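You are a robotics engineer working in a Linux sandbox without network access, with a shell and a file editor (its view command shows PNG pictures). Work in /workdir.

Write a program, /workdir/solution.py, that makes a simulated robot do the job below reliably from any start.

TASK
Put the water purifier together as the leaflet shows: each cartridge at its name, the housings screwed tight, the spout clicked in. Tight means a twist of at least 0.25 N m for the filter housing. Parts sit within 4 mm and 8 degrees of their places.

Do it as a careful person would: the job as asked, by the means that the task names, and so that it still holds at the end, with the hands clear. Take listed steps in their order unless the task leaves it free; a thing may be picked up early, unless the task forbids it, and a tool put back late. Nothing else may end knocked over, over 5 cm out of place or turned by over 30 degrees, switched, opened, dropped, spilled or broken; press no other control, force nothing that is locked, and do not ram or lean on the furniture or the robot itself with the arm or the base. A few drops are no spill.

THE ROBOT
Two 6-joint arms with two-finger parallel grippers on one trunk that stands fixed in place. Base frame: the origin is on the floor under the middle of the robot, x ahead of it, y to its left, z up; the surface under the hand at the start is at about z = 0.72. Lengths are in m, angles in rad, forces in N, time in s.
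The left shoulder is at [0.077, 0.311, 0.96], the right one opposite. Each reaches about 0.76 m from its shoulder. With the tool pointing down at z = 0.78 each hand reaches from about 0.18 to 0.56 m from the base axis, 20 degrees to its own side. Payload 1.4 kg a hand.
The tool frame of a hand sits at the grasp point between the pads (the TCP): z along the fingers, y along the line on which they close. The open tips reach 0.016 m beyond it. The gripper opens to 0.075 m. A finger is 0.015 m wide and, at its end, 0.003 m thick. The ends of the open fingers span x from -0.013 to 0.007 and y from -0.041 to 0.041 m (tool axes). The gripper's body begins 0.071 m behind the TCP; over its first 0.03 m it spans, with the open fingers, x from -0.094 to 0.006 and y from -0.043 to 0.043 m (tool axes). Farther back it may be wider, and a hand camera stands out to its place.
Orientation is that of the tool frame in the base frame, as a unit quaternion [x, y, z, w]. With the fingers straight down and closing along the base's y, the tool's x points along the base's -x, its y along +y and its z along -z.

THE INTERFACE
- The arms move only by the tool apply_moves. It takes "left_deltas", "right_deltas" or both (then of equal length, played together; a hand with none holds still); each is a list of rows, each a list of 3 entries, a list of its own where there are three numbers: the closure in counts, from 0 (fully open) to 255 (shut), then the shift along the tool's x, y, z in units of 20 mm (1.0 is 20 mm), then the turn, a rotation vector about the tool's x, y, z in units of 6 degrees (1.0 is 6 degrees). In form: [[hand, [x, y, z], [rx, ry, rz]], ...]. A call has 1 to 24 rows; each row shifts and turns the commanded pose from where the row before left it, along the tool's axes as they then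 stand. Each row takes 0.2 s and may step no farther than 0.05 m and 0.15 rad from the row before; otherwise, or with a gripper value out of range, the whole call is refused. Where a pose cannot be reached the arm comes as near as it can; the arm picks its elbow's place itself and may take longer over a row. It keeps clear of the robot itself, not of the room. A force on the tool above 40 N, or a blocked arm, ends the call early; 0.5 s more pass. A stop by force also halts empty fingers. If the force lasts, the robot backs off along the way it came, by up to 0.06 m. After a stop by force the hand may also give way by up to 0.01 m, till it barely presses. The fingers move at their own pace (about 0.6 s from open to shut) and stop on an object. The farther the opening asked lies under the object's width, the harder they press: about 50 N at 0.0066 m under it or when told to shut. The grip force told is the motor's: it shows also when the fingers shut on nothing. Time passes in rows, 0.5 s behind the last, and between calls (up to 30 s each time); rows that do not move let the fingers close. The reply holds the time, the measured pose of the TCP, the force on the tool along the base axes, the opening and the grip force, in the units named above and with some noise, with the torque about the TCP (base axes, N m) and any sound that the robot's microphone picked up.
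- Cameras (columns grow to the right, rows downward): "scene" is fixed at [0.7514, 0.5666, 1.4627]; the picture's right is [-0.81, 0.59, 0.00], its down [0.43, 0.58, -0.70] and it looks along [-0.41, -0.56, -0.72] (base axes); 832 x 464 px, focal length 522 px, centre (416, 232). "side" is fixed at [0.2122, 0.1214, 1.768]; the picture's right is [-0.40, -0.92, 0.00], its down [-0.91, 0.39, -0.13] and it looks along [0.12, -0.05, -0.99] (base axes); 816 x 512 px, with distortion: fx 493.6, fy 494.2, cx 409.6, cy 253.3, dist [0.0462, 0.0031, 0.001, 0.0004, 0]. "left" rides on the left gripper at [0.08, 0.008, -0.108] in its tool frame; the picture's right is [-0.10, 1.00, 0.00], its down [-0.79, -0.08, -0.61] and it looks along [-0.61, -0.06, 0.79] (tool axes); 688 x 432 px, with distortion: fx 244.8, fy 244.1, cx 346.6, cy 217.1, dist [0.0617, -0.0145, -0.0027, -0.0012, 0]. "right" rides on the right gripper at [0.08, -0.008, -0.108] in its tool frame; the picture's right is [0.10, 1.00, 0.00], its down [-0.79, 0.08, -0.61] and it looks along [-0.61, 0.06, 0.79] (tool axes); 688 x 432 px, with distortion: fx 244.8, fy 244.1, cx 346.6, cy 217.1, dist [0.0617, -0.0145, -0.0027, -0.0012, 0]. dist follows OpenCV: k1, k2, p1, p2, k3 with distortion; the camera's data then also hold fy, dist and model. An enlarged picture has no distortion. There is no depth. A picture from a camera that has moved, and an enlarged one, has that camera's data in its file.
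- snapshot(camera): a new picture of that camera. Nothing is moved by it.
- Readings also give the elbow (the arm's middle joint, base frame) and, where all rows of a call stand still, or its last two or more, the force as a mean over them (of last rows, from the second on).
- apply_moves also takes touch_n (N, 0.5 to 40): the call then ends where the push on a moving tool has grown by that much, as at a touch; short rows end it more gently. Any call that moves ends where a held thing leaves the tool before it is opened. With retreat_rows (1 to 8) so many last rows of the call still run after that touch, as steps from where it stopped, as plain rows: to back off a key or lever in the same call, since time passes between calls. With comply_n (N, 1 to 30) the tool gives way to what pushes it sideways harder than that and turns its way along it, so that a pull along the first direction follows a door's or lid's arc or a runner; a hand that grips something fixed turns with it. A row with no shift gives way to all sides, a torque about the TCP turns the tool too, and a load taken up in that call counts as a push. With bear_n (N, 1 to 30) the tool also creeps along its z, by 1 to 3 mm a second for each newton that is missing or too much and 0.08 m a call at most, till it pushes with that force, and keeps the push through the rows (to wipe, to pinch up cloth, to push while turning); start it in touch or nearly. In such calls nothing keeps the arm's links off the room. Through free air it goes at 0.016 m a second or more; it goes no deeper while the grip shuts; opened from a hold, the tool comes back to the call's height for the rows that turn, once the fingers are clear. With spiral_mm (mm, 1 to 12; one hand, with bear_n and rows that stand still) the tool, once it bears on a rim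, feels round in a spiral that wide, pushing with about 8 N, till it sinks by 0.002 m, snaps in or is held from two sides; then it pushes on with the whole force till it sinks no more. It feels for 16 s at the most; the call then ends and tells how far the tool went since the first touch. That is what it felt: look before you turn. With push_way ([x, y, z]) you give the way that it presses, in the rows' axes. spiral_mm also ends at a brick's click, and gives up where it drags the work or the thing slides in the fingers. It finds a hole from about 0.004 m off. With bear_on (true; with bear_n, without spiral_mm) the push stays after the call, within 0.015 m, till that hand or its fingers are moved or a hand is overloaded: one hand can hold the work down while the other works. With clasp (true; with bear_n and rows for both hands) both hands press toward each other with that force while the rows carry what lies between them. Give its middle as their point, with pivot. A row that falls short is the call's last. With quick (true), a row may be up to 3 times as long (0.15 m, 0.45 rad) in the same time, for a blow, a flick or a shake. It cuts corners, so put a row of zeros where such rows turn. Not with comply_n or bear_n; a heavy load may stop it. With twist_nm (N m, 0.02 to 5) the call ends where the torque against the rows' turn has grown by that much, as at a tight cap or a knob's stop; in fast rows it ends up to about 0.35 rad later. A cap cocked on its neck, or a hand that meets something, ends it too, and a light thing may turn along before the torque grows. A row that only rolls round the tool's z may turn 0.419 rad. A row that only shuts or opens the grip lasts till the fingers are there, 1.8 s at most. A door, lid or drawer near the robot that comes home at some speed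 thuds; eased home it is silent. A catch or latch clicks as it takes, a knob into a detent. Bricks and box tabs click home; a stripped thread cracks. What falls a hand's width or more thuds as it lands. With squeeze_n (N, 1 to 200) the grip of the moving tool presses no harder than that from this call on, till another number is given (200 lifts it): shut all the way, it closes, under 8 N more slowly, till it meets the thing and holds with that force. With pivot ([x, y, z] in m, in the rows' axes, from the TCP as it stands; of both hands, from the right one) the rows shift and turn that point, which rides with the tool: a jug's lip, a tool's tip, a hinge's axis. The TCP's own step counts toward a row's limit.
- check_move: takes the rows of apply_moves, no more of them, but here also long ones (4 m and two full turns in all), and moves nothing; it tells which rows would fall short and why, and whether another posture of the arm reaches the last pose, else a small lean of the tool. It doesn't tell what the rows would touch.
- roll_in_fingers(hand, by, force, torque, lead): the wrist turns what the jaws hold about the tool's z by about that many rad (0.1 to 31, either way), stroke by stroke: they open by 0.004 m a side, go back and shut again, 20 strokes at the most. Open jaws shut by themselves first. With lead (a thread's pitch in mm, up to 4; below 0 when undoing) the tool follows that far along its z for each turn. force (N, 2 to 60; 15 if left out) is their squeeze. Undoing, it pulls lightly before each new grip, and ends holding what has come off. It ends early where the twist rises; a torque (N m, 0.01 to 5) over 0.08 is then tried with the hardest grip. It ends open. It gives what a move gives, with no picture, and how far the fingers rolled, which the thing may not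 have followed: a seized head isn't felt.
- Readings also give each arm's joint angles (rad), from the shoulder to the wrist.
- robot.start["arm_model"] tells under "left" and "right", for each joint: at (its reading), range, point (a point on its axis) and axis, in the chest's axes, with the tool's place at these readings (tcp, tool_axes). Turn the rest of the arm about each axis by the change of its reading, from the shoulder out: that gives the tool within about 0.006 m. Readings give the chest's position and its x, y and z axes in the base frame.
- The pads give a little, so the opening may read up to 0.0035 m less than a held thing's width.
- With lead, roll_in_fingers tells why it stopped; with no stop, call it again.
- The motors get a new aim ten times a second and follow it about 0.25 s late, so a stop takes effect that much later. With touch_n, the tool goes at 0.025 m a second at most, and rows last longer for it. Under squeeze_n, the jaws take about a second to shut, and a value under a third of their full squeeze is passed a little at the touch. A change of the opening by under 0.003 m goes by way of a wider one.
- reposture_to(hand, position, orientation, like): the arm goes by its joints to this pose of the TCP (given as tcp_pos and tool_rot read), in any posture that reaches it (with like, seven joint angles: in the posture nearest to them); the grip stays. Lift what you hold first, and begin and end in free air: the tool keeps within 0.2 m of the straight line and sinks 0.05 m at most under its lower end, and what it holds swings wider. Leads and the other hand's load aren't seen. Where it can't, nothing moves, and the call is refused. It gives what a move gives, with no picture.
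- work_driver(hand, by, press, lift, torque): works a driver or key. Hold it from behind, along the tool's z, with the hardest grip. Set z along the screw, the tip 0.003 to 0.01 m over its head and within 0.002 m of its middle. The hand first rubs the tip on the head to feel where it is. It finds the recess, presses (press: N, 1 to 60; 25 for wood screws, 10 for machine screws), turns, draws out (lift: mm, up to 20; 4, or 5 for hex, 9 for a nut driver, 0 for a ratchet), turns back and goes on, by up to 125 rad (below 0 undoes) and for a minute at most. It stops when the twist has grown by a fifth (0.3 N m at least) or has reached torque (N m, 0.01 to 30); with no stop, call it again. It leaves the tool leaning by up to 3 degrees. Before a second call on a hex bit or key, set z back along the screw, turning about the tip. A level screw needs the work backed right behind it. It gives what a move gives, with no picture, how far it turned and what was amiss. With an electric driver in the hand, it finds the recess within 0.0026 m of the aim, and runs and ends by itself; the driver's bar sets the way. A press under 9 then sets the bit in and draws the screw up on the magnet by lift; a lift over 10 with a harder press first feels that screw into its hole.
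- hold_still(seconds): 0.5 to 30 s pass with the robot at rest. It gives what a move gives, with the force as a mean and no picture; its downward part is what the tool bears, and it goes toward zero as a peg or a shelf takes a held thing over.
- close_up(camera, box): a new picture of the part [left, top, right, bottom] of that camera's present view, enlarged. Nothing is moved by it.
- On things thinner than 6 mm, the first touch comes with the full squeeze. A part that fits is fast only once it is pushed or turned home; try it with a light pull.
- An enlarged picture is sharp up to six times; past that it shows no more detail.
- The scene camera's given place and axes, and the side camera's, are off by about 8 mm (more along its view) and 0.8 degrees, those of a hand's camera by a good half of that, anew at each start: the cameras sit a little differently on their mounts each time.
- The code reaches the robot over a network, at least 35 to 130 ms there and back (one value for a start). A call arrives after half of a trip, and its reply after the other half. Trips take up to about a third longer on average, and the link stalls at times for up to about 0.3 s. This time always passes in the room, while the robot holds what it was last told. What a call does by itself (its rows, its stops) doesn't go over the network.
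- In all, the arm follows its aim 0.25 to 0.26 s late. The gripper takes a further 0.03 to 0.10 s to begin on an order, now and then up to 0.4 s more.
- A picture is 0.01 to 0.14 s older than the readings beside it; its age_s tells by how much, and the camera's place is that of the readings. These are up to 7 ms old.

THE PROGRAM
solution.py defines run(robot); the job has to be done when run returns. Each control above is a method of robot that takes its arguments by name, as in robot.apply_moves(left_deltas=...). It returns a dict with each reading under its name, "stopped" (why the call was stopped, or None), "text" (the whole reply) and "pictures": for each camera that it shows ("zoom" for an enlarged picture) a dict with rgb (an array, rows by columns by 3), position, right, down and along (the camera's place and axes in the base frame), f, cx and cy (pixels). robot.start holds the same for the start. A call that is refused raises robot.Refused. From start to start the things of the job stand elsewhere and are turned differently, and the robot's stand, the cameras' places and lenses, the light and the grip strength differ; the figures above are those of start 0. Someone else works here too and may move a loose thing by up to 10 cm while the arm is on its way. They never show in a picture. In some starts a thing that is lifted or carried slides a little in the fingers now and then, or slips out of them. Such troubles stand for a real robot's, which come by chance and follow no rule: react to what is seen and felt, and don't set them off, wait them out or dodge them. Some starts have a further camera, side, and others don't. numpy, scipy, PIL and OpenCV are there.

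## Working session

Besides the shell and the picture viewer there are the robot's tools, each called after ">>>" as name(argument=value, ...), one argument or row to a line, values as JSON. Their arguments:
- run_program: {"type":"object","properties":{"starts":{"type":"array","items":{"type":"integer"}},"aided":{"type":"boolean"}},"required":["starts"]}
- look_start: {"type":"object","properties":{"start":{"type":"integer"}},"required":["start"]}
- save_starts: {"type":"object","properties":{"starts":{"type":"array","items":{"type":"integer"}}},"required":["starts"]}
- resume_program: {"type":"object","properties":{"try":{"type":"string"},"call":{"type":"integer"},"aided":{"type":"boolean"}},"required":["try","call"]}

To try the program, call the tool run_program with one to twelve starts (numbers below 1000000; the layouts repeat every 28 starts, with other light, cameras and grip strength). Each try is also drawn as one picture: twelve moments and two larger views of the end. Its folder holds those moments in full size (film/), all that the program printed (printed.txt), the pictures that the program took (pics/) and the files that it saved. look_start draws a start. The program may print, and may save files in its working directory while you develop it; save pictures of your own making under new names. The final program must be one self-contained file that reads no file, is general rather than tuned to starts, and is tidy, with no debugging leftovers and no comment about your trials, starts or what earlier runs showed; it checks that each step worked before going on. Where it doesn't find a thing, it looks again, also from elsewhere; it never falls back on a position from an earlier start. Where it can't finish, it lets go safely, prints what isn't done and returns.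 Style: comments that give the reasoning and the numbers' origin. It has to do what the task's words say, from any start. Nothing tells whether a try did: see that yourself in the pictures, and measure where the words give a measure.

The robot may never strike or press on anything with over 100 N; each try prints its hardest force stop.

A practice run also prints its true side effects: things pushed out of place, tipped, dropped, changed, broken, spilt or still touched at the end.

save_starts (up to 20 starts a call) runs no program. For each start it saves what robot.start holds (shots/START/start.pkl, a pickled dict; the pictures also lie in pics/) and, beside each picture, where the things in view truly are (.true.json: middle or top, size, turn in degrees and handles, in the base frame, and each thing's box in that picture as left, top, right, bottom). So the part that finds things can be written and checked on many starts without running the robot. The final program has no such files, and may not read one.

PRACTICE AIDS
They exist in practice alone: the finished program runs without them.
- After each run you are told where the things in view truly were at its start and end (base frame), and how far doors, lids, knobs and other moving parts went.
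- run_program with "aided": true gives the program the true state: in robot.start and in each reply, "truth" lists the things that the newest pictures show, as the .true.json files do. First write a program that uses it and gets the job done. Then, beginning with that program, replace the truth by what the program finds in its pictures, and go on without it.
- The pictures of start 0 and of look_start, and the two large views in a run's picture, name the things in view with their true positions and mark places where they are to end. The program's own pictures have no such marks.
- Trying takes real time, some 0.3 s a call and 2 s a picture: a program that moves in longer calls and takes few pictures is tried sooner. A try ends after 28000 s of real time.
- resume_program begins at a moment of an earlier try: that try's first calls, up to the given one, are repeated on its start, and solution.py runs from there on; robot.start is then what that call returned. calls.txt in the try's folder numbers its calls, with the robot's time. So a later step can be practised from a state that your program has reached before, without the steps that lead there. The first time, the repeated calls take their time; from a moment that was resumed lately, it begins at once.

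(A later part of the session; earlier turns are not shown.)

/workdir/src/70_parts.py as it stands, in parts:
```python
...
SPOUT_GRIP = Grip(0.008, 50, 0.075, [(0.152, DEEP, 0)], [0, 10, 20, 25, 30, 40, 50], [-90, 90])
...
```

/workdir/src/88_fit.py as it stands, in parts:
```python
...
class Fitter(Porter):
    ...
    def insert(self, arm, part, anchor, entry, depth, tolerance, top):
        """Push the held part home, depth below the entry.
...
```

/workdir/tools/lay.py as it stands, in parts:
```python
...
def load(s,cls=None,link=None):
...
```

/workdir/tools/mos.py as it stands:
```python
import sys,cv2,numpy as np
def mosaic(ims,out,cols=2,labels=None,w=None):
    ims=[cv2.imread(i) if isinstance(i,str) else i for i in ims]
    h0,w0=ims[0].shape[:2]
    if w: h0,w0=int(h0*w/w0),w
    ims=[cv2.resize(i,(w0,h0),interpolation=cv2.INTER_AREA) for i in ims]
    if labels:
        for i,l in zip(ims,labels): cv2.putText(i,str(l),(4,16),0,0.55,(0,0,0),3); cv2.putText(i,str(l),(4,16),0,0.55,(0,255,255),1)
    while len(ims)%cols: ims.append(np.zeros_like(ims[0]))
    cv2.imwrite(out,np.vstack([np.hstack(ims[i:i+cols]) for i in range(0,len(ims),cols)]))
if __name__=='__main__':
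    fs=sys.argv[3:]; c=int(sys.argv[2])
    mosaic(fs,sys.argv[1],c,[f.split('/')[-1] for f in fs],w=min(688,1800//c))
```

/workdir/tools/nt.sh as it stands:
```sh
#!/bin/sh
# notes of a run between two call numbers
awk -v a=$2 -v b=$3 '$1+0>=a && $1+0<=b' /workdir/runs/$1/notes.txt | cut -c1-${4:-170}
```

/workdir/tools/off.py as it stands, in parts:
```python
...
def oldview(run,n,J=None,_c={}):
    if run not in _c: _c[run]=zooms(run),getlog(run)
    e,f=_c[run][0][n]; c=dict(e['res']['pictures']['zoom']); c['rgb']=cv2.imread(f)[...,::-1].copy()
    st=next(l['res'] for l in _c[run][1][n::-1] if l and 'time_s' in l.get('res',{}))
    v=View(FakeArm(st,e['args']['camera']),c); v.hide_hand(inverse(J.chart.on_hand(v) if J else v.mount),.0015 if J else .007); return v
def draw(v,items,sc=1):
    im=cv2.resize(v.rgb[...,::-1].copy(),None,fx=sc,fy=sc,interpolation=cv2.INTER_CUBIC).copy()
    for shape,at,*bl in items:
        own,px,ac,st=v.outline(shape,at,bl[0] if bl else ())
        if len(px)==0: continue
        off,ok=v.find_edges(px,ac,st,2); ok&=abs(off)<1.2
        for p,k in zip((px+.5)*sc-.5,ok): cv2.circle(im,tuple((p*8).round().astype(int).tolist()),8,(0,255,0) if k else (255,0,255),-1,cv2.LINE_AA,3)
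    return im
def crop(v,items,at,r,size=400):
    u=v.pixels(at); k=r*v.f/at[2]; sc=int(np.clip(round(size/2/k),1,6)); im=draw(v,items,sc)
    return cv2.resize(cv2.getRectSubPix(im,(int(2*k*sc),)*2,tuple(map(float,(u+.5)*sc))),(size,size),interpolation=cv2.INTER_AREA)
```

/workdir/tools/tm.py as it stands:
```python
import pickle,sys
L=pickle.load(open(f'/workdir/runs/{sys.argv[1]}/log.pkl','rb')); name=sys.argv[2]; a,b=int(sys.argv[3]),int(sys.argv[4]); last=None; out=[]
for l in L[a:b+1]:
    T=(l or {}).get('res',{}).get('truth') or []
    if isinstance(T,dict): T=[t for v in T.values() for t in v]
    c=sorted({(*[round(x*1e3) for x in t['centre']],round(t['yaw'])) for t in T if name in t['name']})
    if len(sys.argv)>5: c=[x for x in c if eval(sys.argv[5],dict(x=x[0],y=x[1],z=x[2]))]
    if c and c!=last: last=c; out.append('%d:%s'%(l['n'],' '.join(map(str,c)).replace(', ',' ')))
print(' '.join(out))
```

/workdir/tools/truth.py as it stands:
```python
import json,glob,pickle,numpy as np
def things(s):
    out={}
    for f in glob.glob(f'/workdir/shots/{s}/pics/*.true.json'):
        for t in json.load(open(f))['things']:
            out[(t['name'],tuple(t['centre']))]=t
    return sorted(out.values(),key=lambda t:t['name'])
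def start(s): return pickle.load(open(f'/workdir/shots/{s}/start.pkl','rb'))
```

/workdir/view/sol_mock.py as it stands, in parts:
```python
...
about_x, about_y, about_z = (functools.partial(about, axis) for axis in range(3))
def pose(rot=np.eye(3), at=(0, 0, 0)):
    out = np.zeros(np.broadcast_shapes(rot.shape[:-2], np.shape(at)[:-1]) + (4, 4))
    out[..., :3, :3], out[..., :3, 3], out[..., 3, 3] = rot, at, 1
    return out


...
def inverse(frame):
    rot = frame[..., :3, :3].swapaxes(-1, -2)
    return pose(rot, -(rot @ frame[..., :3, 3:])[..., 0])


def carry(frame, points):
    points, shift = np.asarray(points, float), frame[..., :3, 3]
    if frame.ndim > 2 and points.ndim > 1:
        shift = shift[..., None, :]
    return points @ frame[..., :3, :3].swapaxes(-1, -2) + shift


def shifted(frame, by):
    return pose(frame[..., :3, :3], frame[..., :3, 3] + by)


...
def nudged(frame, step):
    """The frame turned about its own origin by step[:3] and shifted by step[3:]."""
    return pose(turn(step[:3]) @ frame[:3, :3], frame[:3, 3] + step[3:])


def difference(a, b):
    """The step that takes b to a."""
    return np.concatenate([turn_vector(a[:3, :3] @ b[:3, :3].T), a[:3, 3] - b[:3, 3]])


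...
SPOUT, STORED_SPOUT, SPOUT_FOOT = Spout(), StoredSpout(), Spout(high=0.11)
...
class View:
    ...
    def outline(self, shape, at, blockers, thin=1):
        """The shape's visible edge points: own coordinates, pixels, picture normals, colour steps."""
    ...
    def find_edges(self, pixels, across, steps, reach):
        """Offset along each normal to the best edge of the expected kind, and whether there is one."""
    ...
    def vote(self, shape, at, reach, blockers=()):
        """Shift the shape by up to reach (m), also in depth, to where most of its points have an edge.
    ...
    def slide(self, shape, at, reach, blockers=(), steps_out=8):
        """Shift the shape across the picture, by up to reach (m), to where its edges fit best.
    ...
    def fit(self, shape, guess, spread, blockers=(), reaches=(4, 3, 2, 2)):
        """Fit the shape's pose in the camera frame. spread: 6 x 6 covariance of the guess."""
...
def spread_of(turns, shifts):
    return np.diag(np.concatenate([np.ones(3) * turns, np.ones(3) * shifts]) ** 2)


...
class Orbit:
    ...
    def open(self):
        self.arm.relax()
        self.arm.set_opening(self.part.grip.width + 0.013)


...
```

```bash
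cd /workdir; cat tools/harness.py | head -120; cat src/30_view.py
```

```text
# ---- development harness (not part of the final program)
import pickle as _pk, time as _tm, io as _io, os as _os
np.set_printoptions(precision=2,suppress=True,linewidth=200)
def _strip(r):
    r=dict(r)
    if r.get('pictures'): r['pictures']={k:{a:b for a,b in c.items() if a!='rgb'} for k,c in r['pictures'].items()}
    return r
_REC=[None]; _NOTES=[]; _FITS=[]
class Rec:
    def __init__(s,robot,skip=0):
        s._r=robot; s.start=robot.start; s.Refused=robot.Refused; s.log=[None]*skip+[dict(n=skip,name='start',res=_strip(robot.start))]; s.t0=_tm.time(); _REC[0]=s
    def __getattr__(s,name):
        if name.startswith('_'): raise AttributeError(name)
        def f(**k):
            t=_tm.time()
            try: r=getattr(s._r,name)(**k)
            except s.Refused as e:
                s.log.append(dict(n=len(s.log),name=name,args=k,refused=str(e))); raise
            s.log.append(dict(n=len(s.log),name=name,args=k,res=_strip(r),wall=_tm.time()-t,t=t-s.t0))
            if r.get('stopped'): note('STOPPED',name,r['stopped'])
            if 'heard' in r.get('text','') or 'sound' in r.get('text',''): note('SOUND',[l for l in r['text'].split('\n') if 'heard' in l or 'sound' in l])
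            return r
        return f
    def save(s):
        _pk.dump(s.log,open('log.pkl','wb')); _pk.dump(_FITS,open('fits.pkl','wb')); note('wall',round(_tm.time()-s.t0),'robot',round(sum(l.get('wall',0) for l in s.log if l)))
        open('notes.txt','w').write('\n'.join(_NOTES)+'\n')
def _fmt(a):
    if isinstance(a,(tuple,list)): return '('+' '.join(map(_fmt,a))+')'
    if isinstance(a,(float,np.floating)): return '%.4g'%a
    if isinstance(a,np.ndarray): return np.array2string(a,precision=3 if abs(a).max(initial=0)<1 else 1,suppress_small=True).replace('\n','')
    return str(a)
def note(*a,view=None,shape=None,at=None,screens=()):
    n=len(_REC[0].log)-1 if _REC[0] else 0
    _NOTES.append('%d '%n+' '.join(map(_fmt,a)))
    if not _REC[0]: print(_NOTES[-1])
    if view is not None and _REC[0]:
        if not hasattr(view,'dbg'): view.dbg=view.rgb[...,::-1].copy(); view.dbgn=n
        own,px,ac,st=view.outline(shape,at,screens); _FITS.append((n,_NOTES[-1],at))
        if len(px):
            off,ok=view.find_edges(px,ac,st,2); ok&=abs(off)<1.2
            for p,k in zip(px,ok): cv2.circle(view.dbg,tuple((p*8).round().astype(int).tolist()),8,(0,255,0) if k else (255,0,255),-1,cv2.LINE_AA,3)
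        cv2.imwrite('fit_%04d.jpg'%view.dbgn,view.dbg)
def _named(): return {k:v for k,v in globals().items() if isinstance(v,type) and v.__module__==Rec.__module__ or isinstance(v,(Lathe,Base,Grip))}|{'C'+k:v for k,v in CARTRIDGES.items()}
def checkpoint(job,name):
    names={id(v):k for k,v in _named().items()}; link=job.link
    class P(_pk.Pickler):
        def persistent_id(s,o):
            if o is link: return 'LINK'
            if isinstance(o,np.ndarray) and o.size>50000: return 'NONE'
            return names.get(id(o))
    n=len(_REC[0].log)-1
    with open('ck_%s.pkl'%name,'wb') as f: P(f).dump((job,n))
    note('CHECKPOINT',name,n)
def restore(path,robot):
    link=Link(robot); named=_named()|{'LINK':link,'NONE':None}
    class U(_pk.Unpickler):
        def persistent_load(s,k): return named[k]
    job,n=U(open(path,'rb')).load(); link.robot=Rec(robot,n) if hasattr(robot,'apply_moves') else robot
    return job
# ---------------------------------------------------------------- fitting shapes to pictures

# In log RGB an edge's step does not depend on the brightness or the colour of the light.
LOG = np.log(np.arange(256, dtype=np.float32) + 12)


def sample(image, pixels):
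    """Bilinear samples at an (n, m, 2) array of pixels."""
    pixels = np.asarray(pixels, np.float32)
    return cv2.remap(image, pixels[..., 0], pixels[..., 1], cv2.INTER_LINEAR, borderMode=cv2.BORDER_REPLICATE)


def expected_part(changes, steps):
    """The part of each change in colour that goes the expected way, or its size if any way will do."""
    ones = np.ones(3, np.float32)
    return np.where(steps.any(-1), (changes * np.float32(steps)) @ ones, np.sqrt((changes * changes) @ ones))


class Sighting:
    """A shape's pose in a camera frame, and how firmly the edges hold it there.

    For another pose, root @ difference(other, pose) + offset is the misfit in standard deviations.
    support is the share of the shape's visible edge points that found an edge; count their number.
    """

    def __init__(self, found, root, offset, support, count):
        self.pose, self.root, self.offset, self.support, self.count = found, root, offset, support, count

    def misfit(self, other):
        return self.root @ difference(other, self.pose) + self.offset

    def weighed(self, expected, spread):
        """How many standard deviations it lies from an expected pose, and the best pose between the two."""
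        misfit = self.misfit(expected)
        pull = np.linalg.solve(self.root @ spread @ self.root.T + np.eye(6), misfit)
        return math.sqrt(misfit @ pull), nudged(expected, -spread @ self.root.T @ pull)


class View:
    """One picture of a hand camera."""

    def __init__(self, arm, picture):
        self.arm, self.q, self.opening = arm, arm.q, arm.opening
        rough = np.array([picture["right"], picture["down"], picture["along"]]).T
        left, _, right = np.linalg.svd(rough)
        self.mount = inverse(forward(arm.side, self.q)[0]) @ pose(left @ right, picture["position"])
        self.f, self.centre = picture["f"], np.array([picture["cx"], picture["cy"]]) - 0.5
        self.rgb = np.ascontiguousarray(picture["rgb"], np.uint8)
        self.size = np.array(self.rgb.shape[1::-1])
        self.hidden, self.classes, self.edges, self.sightings, self.play = None, None, {}, [], np.zeros(6)

    def forget(self):
        """Free the picture; the sightings stay."""
        self.rgb = self.hidden = self.classes = self.edges = None

    def pixels(self, points):
        return self.centre + self.f * points[..., :2] / np.maximum(points[..., 2:], 1e-3)

    def blurred(self, width, rows=ALL, columns=ALL):
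        return cv2.GaussianBlur(cv2.LUT(self.rgb[rows, columns], LOG), (0, 0), width)

    def probe(self, spots, width):
        """Log colours at an (n, m, 2) array of pixels, blurring only the part of the picture they span."""
        flat = spots.reshape(-1, 2)
        low = np.clip(flat.min(0) - 3 * width - 1, 0, self.size - 2).astype(int)
        high = np.clip(flat.max(0) + 3 * width + 2, low + 2, self.size).astype(int)
        return sample(self.blurred(max(width, 0.7), slice(low[1], high[1]), slice(low[0], high[0])), spots - low)

    def hide_hand(self, tool, margin):
        """Mask the gripper, given the tool's pose in the camera frame and a margin in m."""
        mask = np.zeros(self.rgb.shape[:2], np.uint8)
        for polygon in Fingers(self.opening).outlines():
            corners = np.clip(self.pixels(carry(tool, polygon)), -9000, 9000).round().astype(np.int32)
            cv2.fillPoly(mask, [corners], 1)
            cv2.polylines(mask, [corners], True, 1, int(2 * margin * self.f / length(tool[:3, 3])) + 3)
        self.hidden = mask > 0

    def shows(self, pixels, masked=True):
        inside = ((pixels > 3) & (pixels < self.size - 4)).all(-1)
        if not masked:
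            return inside
        at = np.clip(pixels.round(), 0, self.size - 1).astype(int)
        return inside & ~self.hidden[at[..., 1], at[..., 0]]

    def outline(self, shape, at, blockers, thin=1):
        """The shape's visible edge points: own coordinates, pixels, picture normals, colour steps."""
        eye = inverse(at)[:3, 3]
        # An outline hardly changes while the eye moves by a fiftieth of its distance.
        if shape not in self.edges or length(eye - self.edges[shape][0]) > 0.02 * shape.distance(eye):
            self.edges[shape] = eye, shape.edges(eye, 4 * shape.distance(eye) / self.f)
        own, tangents, normals, steps = (column[::thin] for column in self.edges[shape][1])
        points = carry(at, own)
        pixels = self.pixels(points)
        along = unit(self.pixels(points + 1e-4 * tangents @ at[:3, :3].T) - pixels)
        out = self.pixels(points + 1e-4 * normals @ at[:3, :3].T) - pixels
        across = np.stack([along[:, 1], -along[:, 0]], 1)
        across *= np.where((across * out).sum(1) < 0, -1, 1)[:, None]
        keep = self.shows(pixels, not isinstance(shape, Fingers)) & (points[:, 2] > 0.02)
        for where, solids, bore in blockers:
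            back, margin = inverse(where), 0.0003 if bore else 0.0012
            keep &= ~pierces(back[:3, 3], carry(back, points), [(r + margin, a, b) for r, a, b in solids], 0, 0.99,
                             max(bore - margin, 0))
        return own[keep], pixels[keep], across[keep], steps[keep]

    def profiles(self, pixels, across, steps, reach, pitch, blur):
        """Offsets along the normals, the slope of the expected kind there, and where it peaks."""
        offsets = np.arange(-reach - pitch, reach + 1.01 * pitch, pitch)
        along = np.stack([-across[:, 1], across[:, 0]], 1)[:, None]
        spots = pixels[:, None] + offsets[:, None] * across[:, None]
        profile = sum(np.split(self.probe(np.vstack([spots + k * along for k in (-1.2, 0, 1.2)]), blur), 3)) / 3
        slope = (profile[:, 2:] - profile[:, :-2]) / (2 * pitch)
        score = expected_part(slope, steps[:, None])
        peak = np.zeros(score.shape, bool)
        # Grain alone gives slopes of up to about 0.01 a pixel.
        peak[:, 1:-1] = (score[:, 1:-1] >= score[:, 2:]) & (score[:, 1:-1] > np.maximum(score[:, :-2], 0.012))
        return offsets[1:-1], score, peak

    def find_edges(self, pixels, across, steps, reach):
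        """Offset along each normal to the best edge of the expected kind, and whether there is one."""
        pitch = max(0.5, reach / 10)
        offsets, score, peak = self.profiles(pixels, across, steps, reach, pitch, reach / 7)
        merit = peak * np.sqrt(np.clip(score, 0, 0.25)) * np.exp(-(offsets / reach) ** 2)
        best, row = np.clip(merit.argmax(1), 1, len(offsets) - 2), np.arange(len(pixels))
        before, top, after = score[row, best - 1], score[row, best], score[row, best + 1]
        vertex = np.clip(0.5 * (before - after) / np.minimum(before - 2 * top + after, -1e-9), -1, 1)
        return offsets[best] + pitch * vertex, merit.max(1) > 0

    def vote(self, shape, at, reach, blockers=()):
        """Shift the shape by up to reach (m), also in depth, to where most of its points have an edge.

        Faint edges count like strong ones, which tells the right one among close parallel edges.
        """
        own, pixels, across, steps = self.outline(shape, at, blockers)
        if len(own) < 8:
            return at
        points = carry(at, own)
        middle = points.mean(0)
        wide = reach * self.f / middle[2]
        ticks = np.linspace(-reach, reach, 1 + 2 * min(10, math.ceil(wide / 1.3)))
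        grid = np.stack(np.meshgrid(ticks, ticks, np.linspace(-reach, reach, 5)), -1).reshape(-1, 3)
        shifts = grid[np.hypot(grid[:, 0], grid[:, 1]) <= reach] @ np.array([X, Y, unit(middle)])
        offsets, score, peak = self.profiles(pixels, across, steps, wide + 4, 0.5, 0.7)
        votes = cv2.GaussianBlur(peak * np.minimum(score / 0.04, 1), (9, 1), 2.0)
        index = np.clip((shifts @ self.pull(points, across).T - offsets[0]) * 2 + 0.5, 0, len(offsets) - 1)
        scores = votes[np.arange(len(own)), index.astype(int)].sum(1) * (1 - 0.1 * (shifts ** 2).sum(1) / reach ** 2)
        return shifted(at, shifts[scores.argmax()])

    def pull(self, points, across):
        """Pixels that edge points go along their normals for each metre that they are shifted."""
        return np.column_stack([across, -(across * points[:, :2]).sum(1) / points[:, 2]]) * self.f / points[:, 2:]

    def slide(self, shape, at, reach, blockers=(), steps_out=8):
        """Shift the shape across the picture, by up to reach (m), to where its edges fit best.

        Returns the pose and a score between -1 and 1.
        """
        _, pixels, across, steps = self.outline(shape, at, blockers, 2)
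        if len(pixels) < 8:
            return at, 0.0
        depth = carry(at, shape.middle)[2]
        pitch = max(1.0, reach * self.f / depth / steps_out)
        ticks = np.arange(-steps_out, steps_out + 1) * pitch
        shifts = np.stack(np.meshgrid(ticks, ticks), -1).reshape(-1, 2)
        shifts = shifts[np.hypot(*shifts.T) <= reach * self.f / depth + 1]
        spots, gap = np.float32(pixels + shifts[:, None]), np.float32(across * max(1.2, pitch))
        rise = np.subtract(*np.split(self.probe(np.vstack([spots + gap, spots - gap]), 0.7 * pitch), 2))
        scores = np.clip(expected_part(rise, steps) / 0.15, -1, 1).mean(1)
        best = scores.argmax()
        return shifted(at, np.append(shifts[best] * depth / self.f, 0)), float(scores[best])

    def fit(self, shape, guess, spread, blockers=(), reaches=(4, 3, 2, 2)):
        """Fit the shape's pose in the camera frame. spread: 6 x 6 covariance of the guess."""
        at, prior = guess, np.zeros((7, 7))
        # A seventh unknown is how far blur and sharpening push all edges outwards (pixels).
        prior[:6, :6], prior[6, 6], swell = np.linalg.inv(spread), 1 / 0.3 ** 2, 0.0
        for reach in reaches:
            own, pixels, across, steps = self.outline(shape, at, blockers)
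            if len(own) < 8:
                return None
            offsets, found = self.find_edges(pixels, across, steps, reach)
            targets = pixels + offsets[:, None] * across
            # Neighbouring edge points err alike, so many of them tell little more than 25 do.
            noise = 0.35 * math.sqrt(max(1.0, found.sum() / 25))
            for width in (reach / 2, reach / 4, reach / 4):
                points = carry(at, own)
                errors = ((self.pixels(points) - targets) * across).sum(1) + swell
                pull = self.pull(points, across)
                effect = np.column_stack([cross(points - at[:3, 3], pull), pull, np.ones(len(own))])
                weighted = effect * (found / (1 + (errors / width) ** 2) / noise ** 2)[:, None]
                information, slope = weighted.T @ effect, weighted.T @ errors
                step = -np.linalg.solve(information + prior, slope + prior @ np.append(difference(at, guess), swell))
                at, swell, slope = nudged(at, step[:6]), swell + step[6], slope + information @ step
        link = information[:6, 6] / (information[6, 6] + prior[6, 6])
        slope = slope[:6] - link * (slope[6] + prior[6, 6] * swell)
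        values, vectors = np.linalg.eigh(information[:6, :6] - np.outer(link, information[6, :6]))
        roots = np.sqrt(np.maximum(values, 1e-3))
        good = found & (np.abs(errors) < np.maximum(1.0, 0.00022 * self.f / points[:, 2]))
        return Sighting(at, roots[:, None] * vectors.T, vectors.T @ slope / roots, good.mean(), int(good.sum()))
```

```bash
cd /workdir; export OMP_NUM_THREADS=1; cat > /tmp/t1.py <<'E'
import sys; sys.path.insert(0,'/workdir/tools')
from off import *
run='031_start30'
F=pickle.load(open(f'runs/{run}/fits.pkl','rb'))
ims=[]
for n,txt,at in F:
    if n in (697,725) and 'held' in txt:
        v=oldview(run,n)
        print(n,txt,at[:3,3])
        if n==725:
            on_hand=v.mount
            # expected grasp from the planned hold
            for k,h in enumerate(SPOUT_GRIP.holds):
                if abs(SPOUT_GRIP.leans[k]-math.radians(20))<.01:
                    g=inverse(on_hand)@inverse(h)
                    print(k,h[1,0],g[:3,3])
                    if h[1,0]<0: guess=g
            sp=spread_of([0.03,0.05,0.03],[0.003]*3)
            for shape in (SPOUT_FOOT,SPOUT):
              for st in (guess,v.vote(shape,guess,0.003),v.vote(shape,guess,0.006),v.vote(shape,guess,0.01),v.slide(shape,guess,0.012)[0]):
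                f=v.fit(shape,st,sp); print(f.support,f.count,difference(f.pose,guess)*1e3)
              ims.append(draw(v,[(shape,guess)])); ims.append(draw(v,[(shape,f.pose)]))
cv2.imwrite('view/a.png',np.vstack([np.hstack(ims[:2]),np.hstack(ims[2:])]))
E
python3 /tmp/t1.py
```

```text
697 697 held spout (0.79 209 2.8 [ 3.8 22.  -4.8 -0.4  0.1 -1.6]) [ 0.01 -0.13  0.22]
725 725 held spout (0.67 180 11.3 [  -3.4 -293.9  -25.2  -41.8   -4.7   -0.9]) [-0.01 -0.1   0.23]
4 0.9396926207859084 [-0.   -0.13  0.22]
5 -0.9396926207859084 [-0.   -0.13  0.22]
0.26907630522088355 67 [  9.71 -14.93  -7.09  -0.54  -0.54   0.11]
0.4482758620689655 117 [-17.3    5.85   1.38  -1.5    2.97  -1.99]
0.46923076923076923 122 [-19.97   6.96   1.94  -1.41   2.89  -1.42]
0.43700787401574803 111 [11.14  2.25  2.37 -1.75 -3.93  2.23]
0.39759036144578314 99 [ 11.42   9.21   5.86  -1.54 -11.95   1.21]
0.29432624113475175 83 [  7.36   7.75 -14.35  -0.52  -1.33   1.76]
0.44405594405594406 127 [-4.72 -3.18  5.34 -1.56  2.58 -1.79]
0.5124555160142349 144 [11.   -3.63  5.88 -1.56  1.32  0.09]
0.475 133 [  5.53  12.62 -15.65  -2.32   2.28   5.67]
0.49295774647887325 140 [  1.09  -1.6  -10.57  -8.58   9.26  -1.29]
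```

View /workdir/view/a.png

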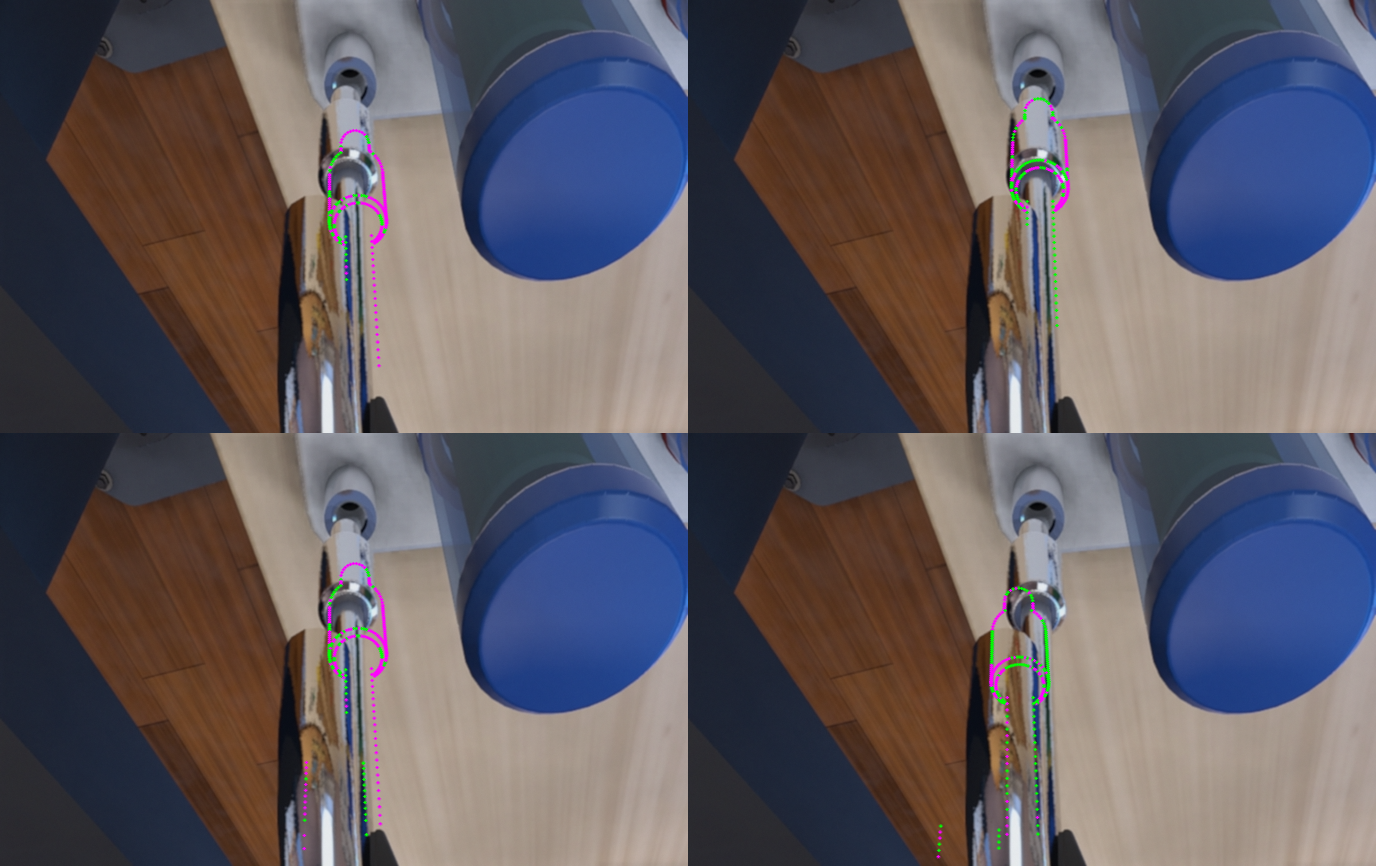

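```bash
cd /workdir; export OMP_NUM_THREADS=1; cat > /tmp/t1.py <<'E'
import sys; sys.path.insert(0,'/workdir/tools')
from off import *
run='031_start30'
F=pickle.load(open(f'runs/{run}/fits.pkl','rb'))
ims=[]
for n,txt,at in F:
    if n==725 and 'held' in txt:
        v=oldview(run,n); on_hand=v.mount
        d=np.array([-3.4,-293.9,-25.2,-41.8,-4.7,-0.9])*1e-3
        in_hand=on_hand@at; before=nudged(in_hand,-d); guess=inverse(on_hand)@before
        print(difference(in_hand,before)*1e3)
        print('guess vs hold',difference(before,inverse(SPOUT_GRIP.holds[5]))*1e3)
        ims.append(draw(v,[(SPOUT_FOOT,guess)]))
        sp=spread_of([0.03,0.05,0.03],[0.003]*3); pad=SPOUT_GRIP.pad; res=[]
        for a in np.arange(-0.16,0.17,0.02):
            g=inverse(on_hand)@pose(about_y(a),pad)@shifted(before,-pad)
            row=[]
            for r in (0.003,0.006):
                f=v.fit(SPOUT_FOOT,v.vote(SPOUT_FOOT,g,r),sp); row+=[round(f.support,2),difference(on_hand@f.pose,before)[3:]*1e3]; res.append((f.support,f.pose))
            print(round(a,2),*row)
        ims.append(draw(v,[(SPOUT_FOOT,max(res,key=lambda r:r[0])[1])]))
cv2.imwrite('view/a.png',np.hstack(ims))
E
python3 /tmp/t1.py
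```

```text
[  -3.4 -293.9  -25.2  -41.8   -4.7   -0.9]
guess vs hold [-2.69 10.73  0.53 12.47 -3.04 -3.52]
-0.16 0.48 [-23.01  -3.95  11.08] 0.5 [-20.76  -6.06   4.97]
-0.14 0.47 [-20.25  -3.9    9.46] 0.47 [-19.79  -4.16  10.59]
-0.12 0.66 [-17.05  -4.19   6.33] 0.43 [-17.2   -3.85   6.45]
-0.1 0.48 [-11.28  -0.49   7.79] 0.48 [-13.47  -4.23   2.25]
-0.08 0.48 [-8.32  0.42  5.8 ] 0.47 [-9.22 -0.09  8.81]
-0.06 0.5 [-7.38  0.77  4.49] 0.49 [-7.35  0.81  3.85]
-0.04 0.52 [-4.27  0.68  6.44] 0.56 [-4.25  0.7   6.12]
-0.02 0.52 [-2.7   0.57  5.35] 0.47 [-2.13 -0.31  1.92]
-0.0 0.62 [0.67 1.56 5.29] 0.62 [0.8  1.17 4.44]
0.02 0.62 [2.16 1.73 2.95] 0.65 [0.6  1.52 6.2 ]
0.04 0.49 [ 3.73  1.21 -3.91] 0.5 [ 3.81  1.28 -3.09]
0.06 0.44 [ 6.83  0.18 -1.54] 0.43 [ 6.56  0.31 -1.64]
0.08 0.36 [11.63  1.27 -4.97] 0.35 [11.55  0.79 -3.26]
0.1 0.39 [14.33  0.1  -8.68] 0.41 [13.92 -0.08 -8.57]
0.12 0.38 [17.63  0.46 -8.56] 0.42 [18.28  0.37 -7.67]
0.14 0.43 [19.29  0.68 -9.12] 0.43 [19.28  0.69 -8.59]
0.16 0.41 [ 23.5    0.8  -10.39] 0.4 [22.5   0.85 -9.99]
```

View /workdir/view/a.png

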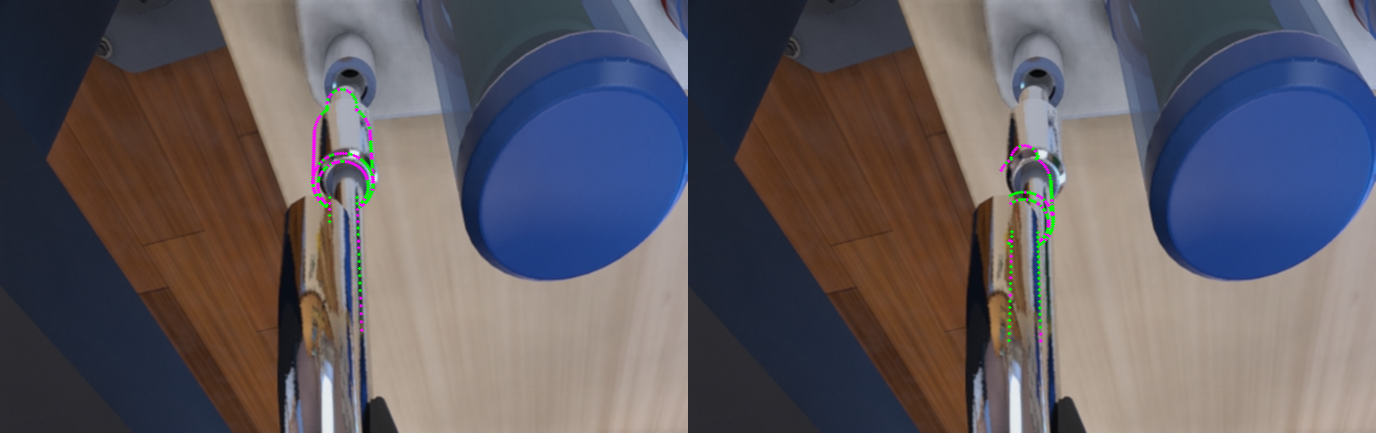

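```bash
cd /workdir; export OMP_NUM_THREADS=1; cat > /tmp/t1.py <<'E'
import sys; sys.path.insert(0,'/workdir/tools')
from off import *
run='031_start30'
F=pickle.load(open(f'runs/{run}/fits.pkl','rb'))
ims=[]
for n,txt,at in F:
    if n==725 and 'held' in txt:
        v=oldview(run,n); on_hand=v.mount; print(v.f,v.size)
        d=np.array([-3.4,-293.9,-25.2,-41.8,-4.7,-0.9])*1e-3
        in_hand=on_hand@at; before=nudged(in_hand,-d); guess=inverse(on_hand)@before
        sp=spread_of([0.03,0.05,0.03],[0.003]*3); pad=SPOUT_GRIP.pad; res=[]
        c=carry(guess,Z*0.04)
        ims.append(crop(v,[],c,0.028,460))
        f=v.fit(SPOUT_FOOT,v.vote(SPOUT_FOOT,guess,0.006),sp); ims.append(crop(v,[(SPOUT_FOOT,f.pose)],c,0.028,460)); print(f.support)
        rng=np.random.default_rng(0)
        for k in range(60):
            g=nudged(guess,rng.normal(size=6)*[.03,.03,.03,.002,.002,.006])
            f=v.fit(SPOUT_FOOT,v.vote(SPOUT_FOOT,g,0.004),sp); res.append((f.support,f.pose))
        res.sort(key=lambda r:-r[0])
        for s,p in res[:8]: print(round(s,2),difference(on_hand@p,before)*1e3)
        ims.append(crop(v,[(SPOUT_FOOT,res[0][1])],c,0.028,460))
cv2.imwrite('view/a.png',np.hstack(ims))
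E
python3 /tmp/t1.py
```

```text
609.2 [688 433]
0.623015873015873
0.68 [  5.09 -78.48 -25.85  -3.02  -0.65   2.04]
0.65 [ -8.89 -35.43 -19.65  -1.71   1.39   9.08]
0.64 [-37.39  10.39 -26.78   0.94   2.64   4.65]
0.64 [-34.42   6.92  -5.59   0.94   2.84   4.21]
0.64 [17.44  7.11 42.05  0.74  1.36  4.81]
0.64 [14.36 10.47 33.16  0.66  1.29  5.97]
0.63 [-28.74 -53.01 -13.35  -1.9    2.37   5.5 ]
0.63 [-50.49  -9.19 -63.63  -0.05   2.54   5.99]
```

View /workdir/view/a.png

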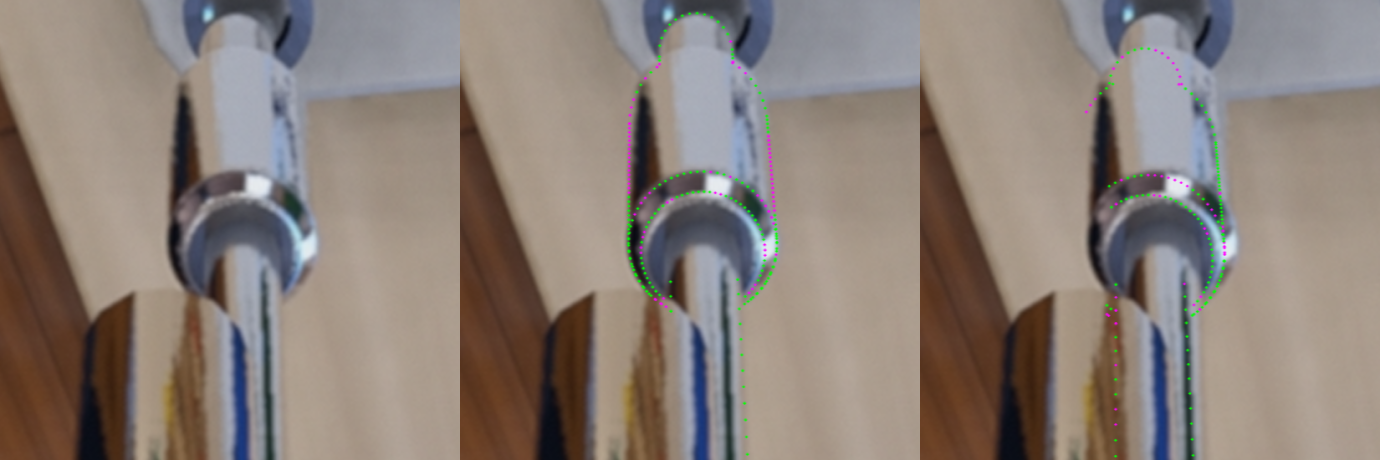

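```bash
cd /workdir; export OMP_NUM_THREADS=1; cat > /tmp/t2.py <<'E'
import sys; sys.path.insert(0,'/workdir/tools')
from off import *
rows=[]; ims=[]
for run in ['031_start28','031_start29','031_start32','031_start33','031_start34','031_start36','031_start37','031_start39']:
    F=pickle.load(open(f'runs/{run}/fits.pkl','rb')); k=0
    for n,txt,at in F:
        if 'held spout' in txt:
            k+=1
            if k%3!=2: continue
            v=oldview(run,n); f=v.fit(SPOUT_FOOT,at,spread_of([0.03,0.05,0.03],[0.003]*3))
            own,px,ac,st=v.outline(SPOUT_FOOT,f.pose,()); off,ok=v.find_edges(px,ac,st,3)
            mm=off*carry(f.pose,own)[:,2]/v.f*1e3; r=np.hypot(own[:,0],own[:,1])
            out=[]
            for lo,hi,rr in [(-.001,.002,.005),(.002,.017,.005),(.0175,.0195,.009),(.0195,.026,.009),(.026,.033,.009),(.033,.04,.009),(.04,.046,.009),(.046,.047,.009),(.0475,.049,.0075),(.05,.11,.004)]:
                m=ok&(own[:,2]>lo)&(own[:,2]<=hi)&(abs(r-rr)<.0008); out.append(np.median(mm[m]) if m.sum()>2 else np.nan)
            rows.append(out); print(run[-2:],n,round(f.support,2),round(v.f),np.round(out,2))
            if len(ims)<8 and k==2: ims.append(crop(v,[],carry(f.pose,Z*.03),0.024,340))
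print(np.nanmedian(rows,0))
cv2.imwrite('view/a.png',np.vstack([np.hstack(ims[:4]),np.hstack(ims[4:8])]))
E
python3 /tmp/t2.py
```

```text
28 695 0.85 577 [-0.3   0.05  0.06  0.01  0.05  0.02 -0.16 -0.03 -0.18 -0.14]
28 733 0.87 637 [-0.08  0.11  0.2   0.03 -0.1  -0.17 -0.07 -0.01 -0.12 -0.06]
28 748 0.86 588 [-0.13  0.14 -0.05 -0.19 -0.27 -0.16 -0.14 -0.03 -0.2  -0.1 ]
29 782 0.84 603 [ 0.05 -0.05  0.31 -0.22 -0.39 -0.28 -0.24 -0.01 -0.06  0.17]
29 790 0.8 599 [ 0.18 -0.03  0.25 -0.26 -0.37 -0.2  -0.25 -0.02 -0.06  0.09]
29 805 0.74 592 [-0.31  0.24  0.21 -0.21 -0.39 -0.41 -0.32 -0.04 -0.06  0.08]
32 727 0.66 606 [-0.2  -0.29  0.09 -0.47 -0.65 -0.64 -0.38 -0.1  -0.28  0.02]
33 782 0.8 583 [ 0.04 -0.04  0.19 -0.79 -0.09  0.16 -0.26  0.03 -0.03  0.09]
33 793 0.86 575 [-0.18  0.07  0.19  0.05  0.04  0.01 -0.39 -0.01 -0.08  0.12]
33 829 0.86 651 [-0.12   nan  0.19 -0.26 -0.15 -0.05 -0.35 -0.04 -0.06  0.03]
34 781 0.79 599 [-0.01  0.16  0.15 -0.01 -0.16 -0.16 -0.55  0.01 -0.05  0.06]
36 753 0.77 579 [-0.07 -0.01  0.04 -0.03 -0.16 -0.18 -0.19 -0.06 -0.13 -0.  ]
37 918 0.82 605 [-0.    0.14  0.37 -0.14  0.02 -0.09  0.07 -0.14 -0.13  0.02]
37 948 0.8 681 [-0.28   nan  0.17 -0.38 -0.28 -0.15 -0.3  -0.07 -0.09 -0.06]
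39 695 0.78 568 [-0.06  0.13  0.15  0.17 -0.03 -0.37 -0.33 -0.01 -0.15  0.03]
39 706 0.83 570 [ 0.05 -0.06 -0.09  0.02  0.03 -0.5  -0.26 -0.04 -0.13 -0.01]
[-0.07  0.06  0.18 -0.16 -0.15 -0.17 -0.26 -0.03 -0.11  0.03]
```

View /workdir/view/a.png

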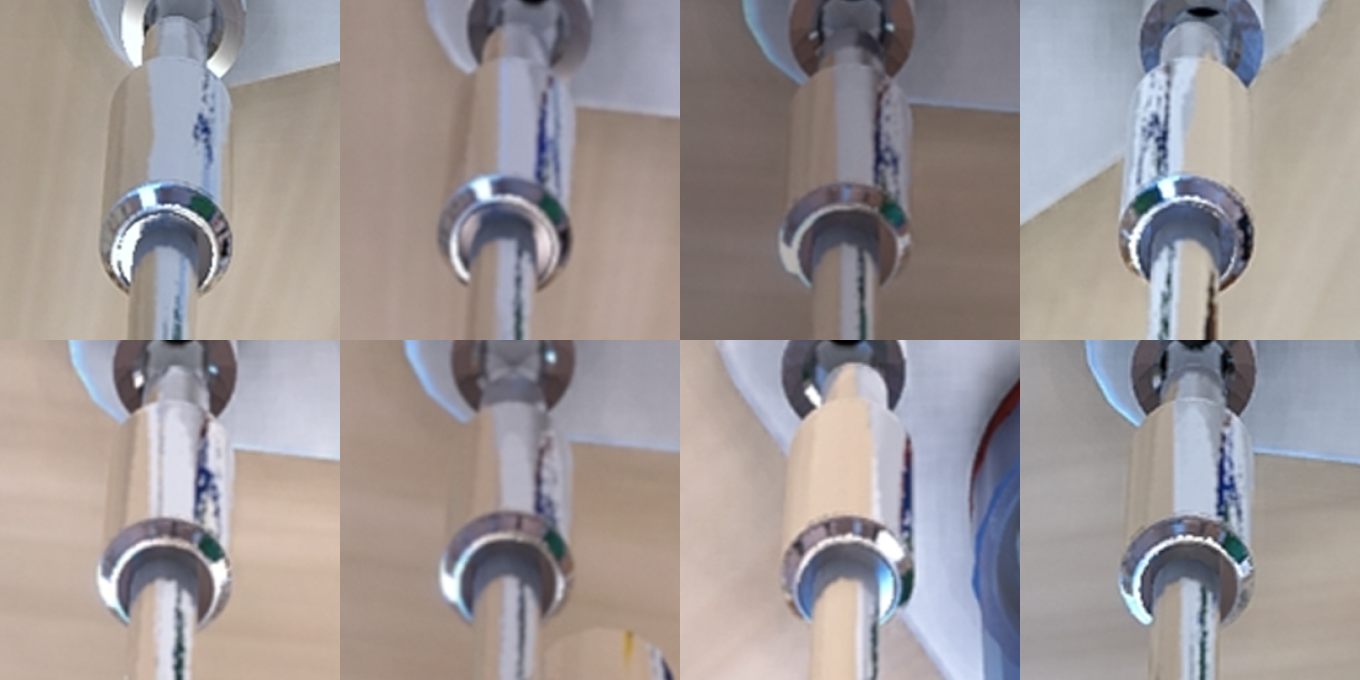

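```bash
cd /workdir; sh tools/nt.sh 031_start30 830 1130 | grep "PUSH\|ALIGN\|UNDER\|CLICK\|TROUBLE\|PLAN\|STOP\|SOUND" | awk '!/ALIGN/ || (++c%3==0)' | cut -c1-110 | head -90; python3 tools/tm.py 031_start30 spout 800 1130 | tr ')' '\n' | awk 'NR%6==0' | tr '\n' ')'
```

```text
837 ALIGN spout [-1.   0.1] 4.914 [1.1 1.7] 2
851 ALIGN spout [0.6 2.1] 2.662 [ 0.4 -1.4] 2
857 PUSH spout 0.012 [-1.4  2.4 -8.4] [ 1.1 -0.1  9. ]
858 PUSH spout 0.0189 [-0.6 -0.8 -8.5] [ 2.7 -1.  13.8]
859 PUSH spout 0.0189 [-0.1  0.2 -9.3] [ 2.3 -1.5 17.4]
860 PUSH spout -0.005 [-0.2  1.6  3.5] [ 0.  -0.6 -2.7]
868 PUSH spout 0.012 [-2.   2.1 -8.6] [ 1.  -0.1  8.1]
869 PUSH spout 0.0189 [ 0.  -0.  -8.8] [ 2.3 -2.6 14. ]
870 PUSH spout 0.0189 [ 0.1  0.6 -9.5] [ 1.3 -1.9 17.5]
871 PUSH spout -0.005 [-1.1  1.6  3.6] [ 0.   0.1 -3.8]
881 ALIGN spout [-0.   2.6] 4.568 [-0.1 -1.8] 2
896 ALIGN spout [ 0.3 -1.2] 1.311 [ 0.058 -0.075] 2
909 ALIGN spout [-0.601 -0.198] 2.392 [0.7 1.3] 2
918 PUSH spout 0.012 [ -3.3   4.1 -13.3] [0.2 0.  2.3]
919 PUSH spout 0.0189 [ -0.6   1.1 -19. ] [-0.5  0.3  1.8]
920 CLICK 4 False [-0.7  0.6  2.1]
921 CLICK 8 False [ 1.1 -0.5 13.3]
922 CLICK 12 False [-0.3  0.7 16.5]
923 TROUBLE the spout does not click in
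924 PLAN spout 2.243 left 20 True [ 0.263 -0.006  0.752] 0 1 0
934 ALIGN spout [ 0.3 -2.3] 1.308 [-0.7  1.4] 2
945 ALIGN spout [-0.5 -1.7] 0.5813 [-0.2  1.6] 2
956 PUSH spout 0.012 [-1.1  1.5 -8. ] [ 1.3 -0.3  8.6]
957 PUSH spout 0.0189 [ 0.4 -0.4 -8.2] [ 3.2 -1.1 14.5]
958 PUSH spout 0.0189 [ 0.1  0.3 -8.7] [ 1.4  0.  16. ]
959 PUSH spout -0.005 [-0.9  1.5  4.2] [ 0.   0.5 -3.6]
962 ALIGN spout [-1.1 -1.3] 3.124 [-0.  1.] 2
967 PUSH spout 0.012 [-0.6  1.4 -8.9] [ 0.6 -0.6  7. ]
968 PUSH spout 0.0189 [-0.2 -0.6 -9.3] [ 0.9  0.4 11.3]
969 PUSH spout 0.0189 [-0.1  0.1 -9.8] [ 1.9 -1.8 17.1]
970 PUSH spout -0.005 [0.9 0.4 4.7] [ 0.1 -0.3 -2.6]
976 PUSH spout 0.012 [-1.8  3.2 -9. ] [0.4 0.1 7.3]
977 PUSH spout 0.0189 [-0.2 -0.3 -9.2] [ 2.1 -2.  13.4]
978 PUSH spout 0.0189 [-0.  -0.1 -9.8] [ 1.3 -0.7 15.9]
979 PUSH spout -0.005 [0.6 1.4 4.6] [ 0.5  0.  -3.7]
981 ALIGN spout [ 0.843 -0.99 ] 3.15 [-0.467  0.948] 2
985 PUSH spout 0.012 [-1.9  2.8 -9.3] [ 0.2 -0.3  7.2]
986 PUSH spout 0.0189 [-0.1 -0.3 -9.6] [ 1.7 -1.3 12.5]
987 PUSH spout 0.0189 [ -0.3  -0.  -10. ] [ 1.6 -0.6 15.3]
988 PUSH spout -0.005 [0.1 0.5 4.6] [ 0.7  0.2 -3.1]
994 ALIGN spout [-0.4  4.1] 6.109 [ 0.1 -2. ] 2
1009 ALIGN spout [-0.35  -0.374] 1.447 [ 0.893 -0.086] 2
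1011 PUSH spout 0.012 [-2.6  3.4 -9.2] [ 0.9 -1.3  7.8]
1012 PUSH spout 0.0189 [-0.  -0.2 -9.5] [ 1.7 -1.2 12.8]
1013 PUSH spout 0.0189 [ 0.1  0.1 -9.9] [ 1.4 -1.6 16.9]
1014 PUSH spout -0.005 [0.4 0.7 4.6] [-1.   0.9 -3.9]
1024 ALIGN spout [-0.2  5. ] 5.941 [-0.5 -1.6] 2
1033 ALIGN spout [ 0.442 -0.119] 2.673 [-0.017  0.487] 2
1035 PUSH spout 0.012 [-1.9  2.5 -9.9] [-0.7 -0.2  7.7]
1036 PUSH spout 0.0189 [  0.   -0.2 -10.1] [ 2.9 -1.9 12.9]
1037 PUSH spout 0.0189 [  0.1   0.2 -10.6] [ 1.6 -1.4 16.2]
1038 PUSH spout -0.005 [0.3 0.4 4.5] [-0.6 -0.6 -3.1]
1052 ALIGN spout [0.273 0.465] 3.632 [0.2 1.4] 2
1054 PUSH spout 0.012 [ -1.6   2.3 -10.3] [ 0.9 -1.6  6. ]
1055 PUSH spout 0.0189 [ -0.   -0.4 -10.7] [ 1.  -1.7 12.4]
1056 PUSH spout 0.0189 [ -0.2   0.6 -11.3] [ 1.2 -1.5 16. ]
1057 PUSH spout -0.005 [0.6 0.1 6.2] [ 0.  -0.8 -3.3]
1068 PUSH spout 0.012 [ -0.9   1.6 -10.4] [ 0.6 -0.7  7.2]
1069 PUSH spout 0.0189 [  0.2  -0.1 -10.6] [ 2.1 -2.5 11.8]
1070 PUSH spout 0.0189 [  0.2   0.4 -11.2] [ 0.8 -0.9 14.9]
1071 PUSH spout -0.005 [-0.5  0.8  4.9] [ 1.3 -0.9 -3. ]
1071 TROUBLE the spout does not go in
1072 PLAN spout 2.112 left 20 False [ 0.263 -0.005  0.751] 40 1 0
1085 ALIGN spout [-0.093 -0.411] 2.554 [-0.3  1.5] 2
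1087 PUSH spout 0.012 [ -0.5   0.2 -12.1] [0.3 0.2 1.3]
1088 PUSH spout 0.0189 [ -0.   -0.2 -19. ] [-0.6  1.4  4.4]
1089 CLICK 4 False [ 1.2 -0.8 11.3]
1090 CLICK 8 False [-0.9 -0.1 14.5]
1091 CLICK 12 False [ 0.1 -1.1 18.6]
1092 TROUBLE the spout does not click in
1093 PLAN spout 2.437 left 20 False [ 0.264 -0.005  0.752] 70 1 0
1107 PUSH spout 0.012 [  0.2   0.3 -12.7] [-0.8  0.1  1.4]
1108 PUSH spout 0.0189 [ -0.1  -0.1 -18.4] [-1.   0.   5.8]
1109 CLICK 4 False [ 1.1 -0.3 10.1]
1110 CLICK 8 False [-0.4 -0.1 14.1]
1111 CLICK 12 False [ 0.3  0.4 18. ]
1112 TROUBLE the spout does not click in
1115 PUSH spout 0.001 [-0.204  0.052 -0.498] [0.1 0.8 6.2]
 807:(280 21 883 170) 819:(279 22 884 170) 829:(279 21 884 170) 838:(280 22 887 170) 846:(279 20 881 170) 854:(279 20 881 170) 862:(280 18 887 170) 872:(277 23 882 170) 879:(277 21 882 170) 889:(277 21 881 170) 901:(277 23 882 170) 911:(277 24 884 170) 920:(269 35 853 170) 933:(276 22 880 171) 941:(276 22 880 170) 953:(276 22 882 170) 961:(277 21 882 171) 971:(276 24 882 171) 979:(274 27 883 171) 989:(276 24 884 171) 998:(276 22 881 171) 1004:(277 21 881 171) 1014:(274 26 884 171) 1023:(277 22 884 171) 1034:(277 22 879 171) 1042:(276 23 885 171) 1050:(277 23 885 171) 1064:(276 24 884 171) 1074:(257 23 892 -149) 1083:(254 23 892 -149) 1098:(246 11 891 -120) 1106:(243 12 887 -120) 1116:(139 28 798 -106)
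```

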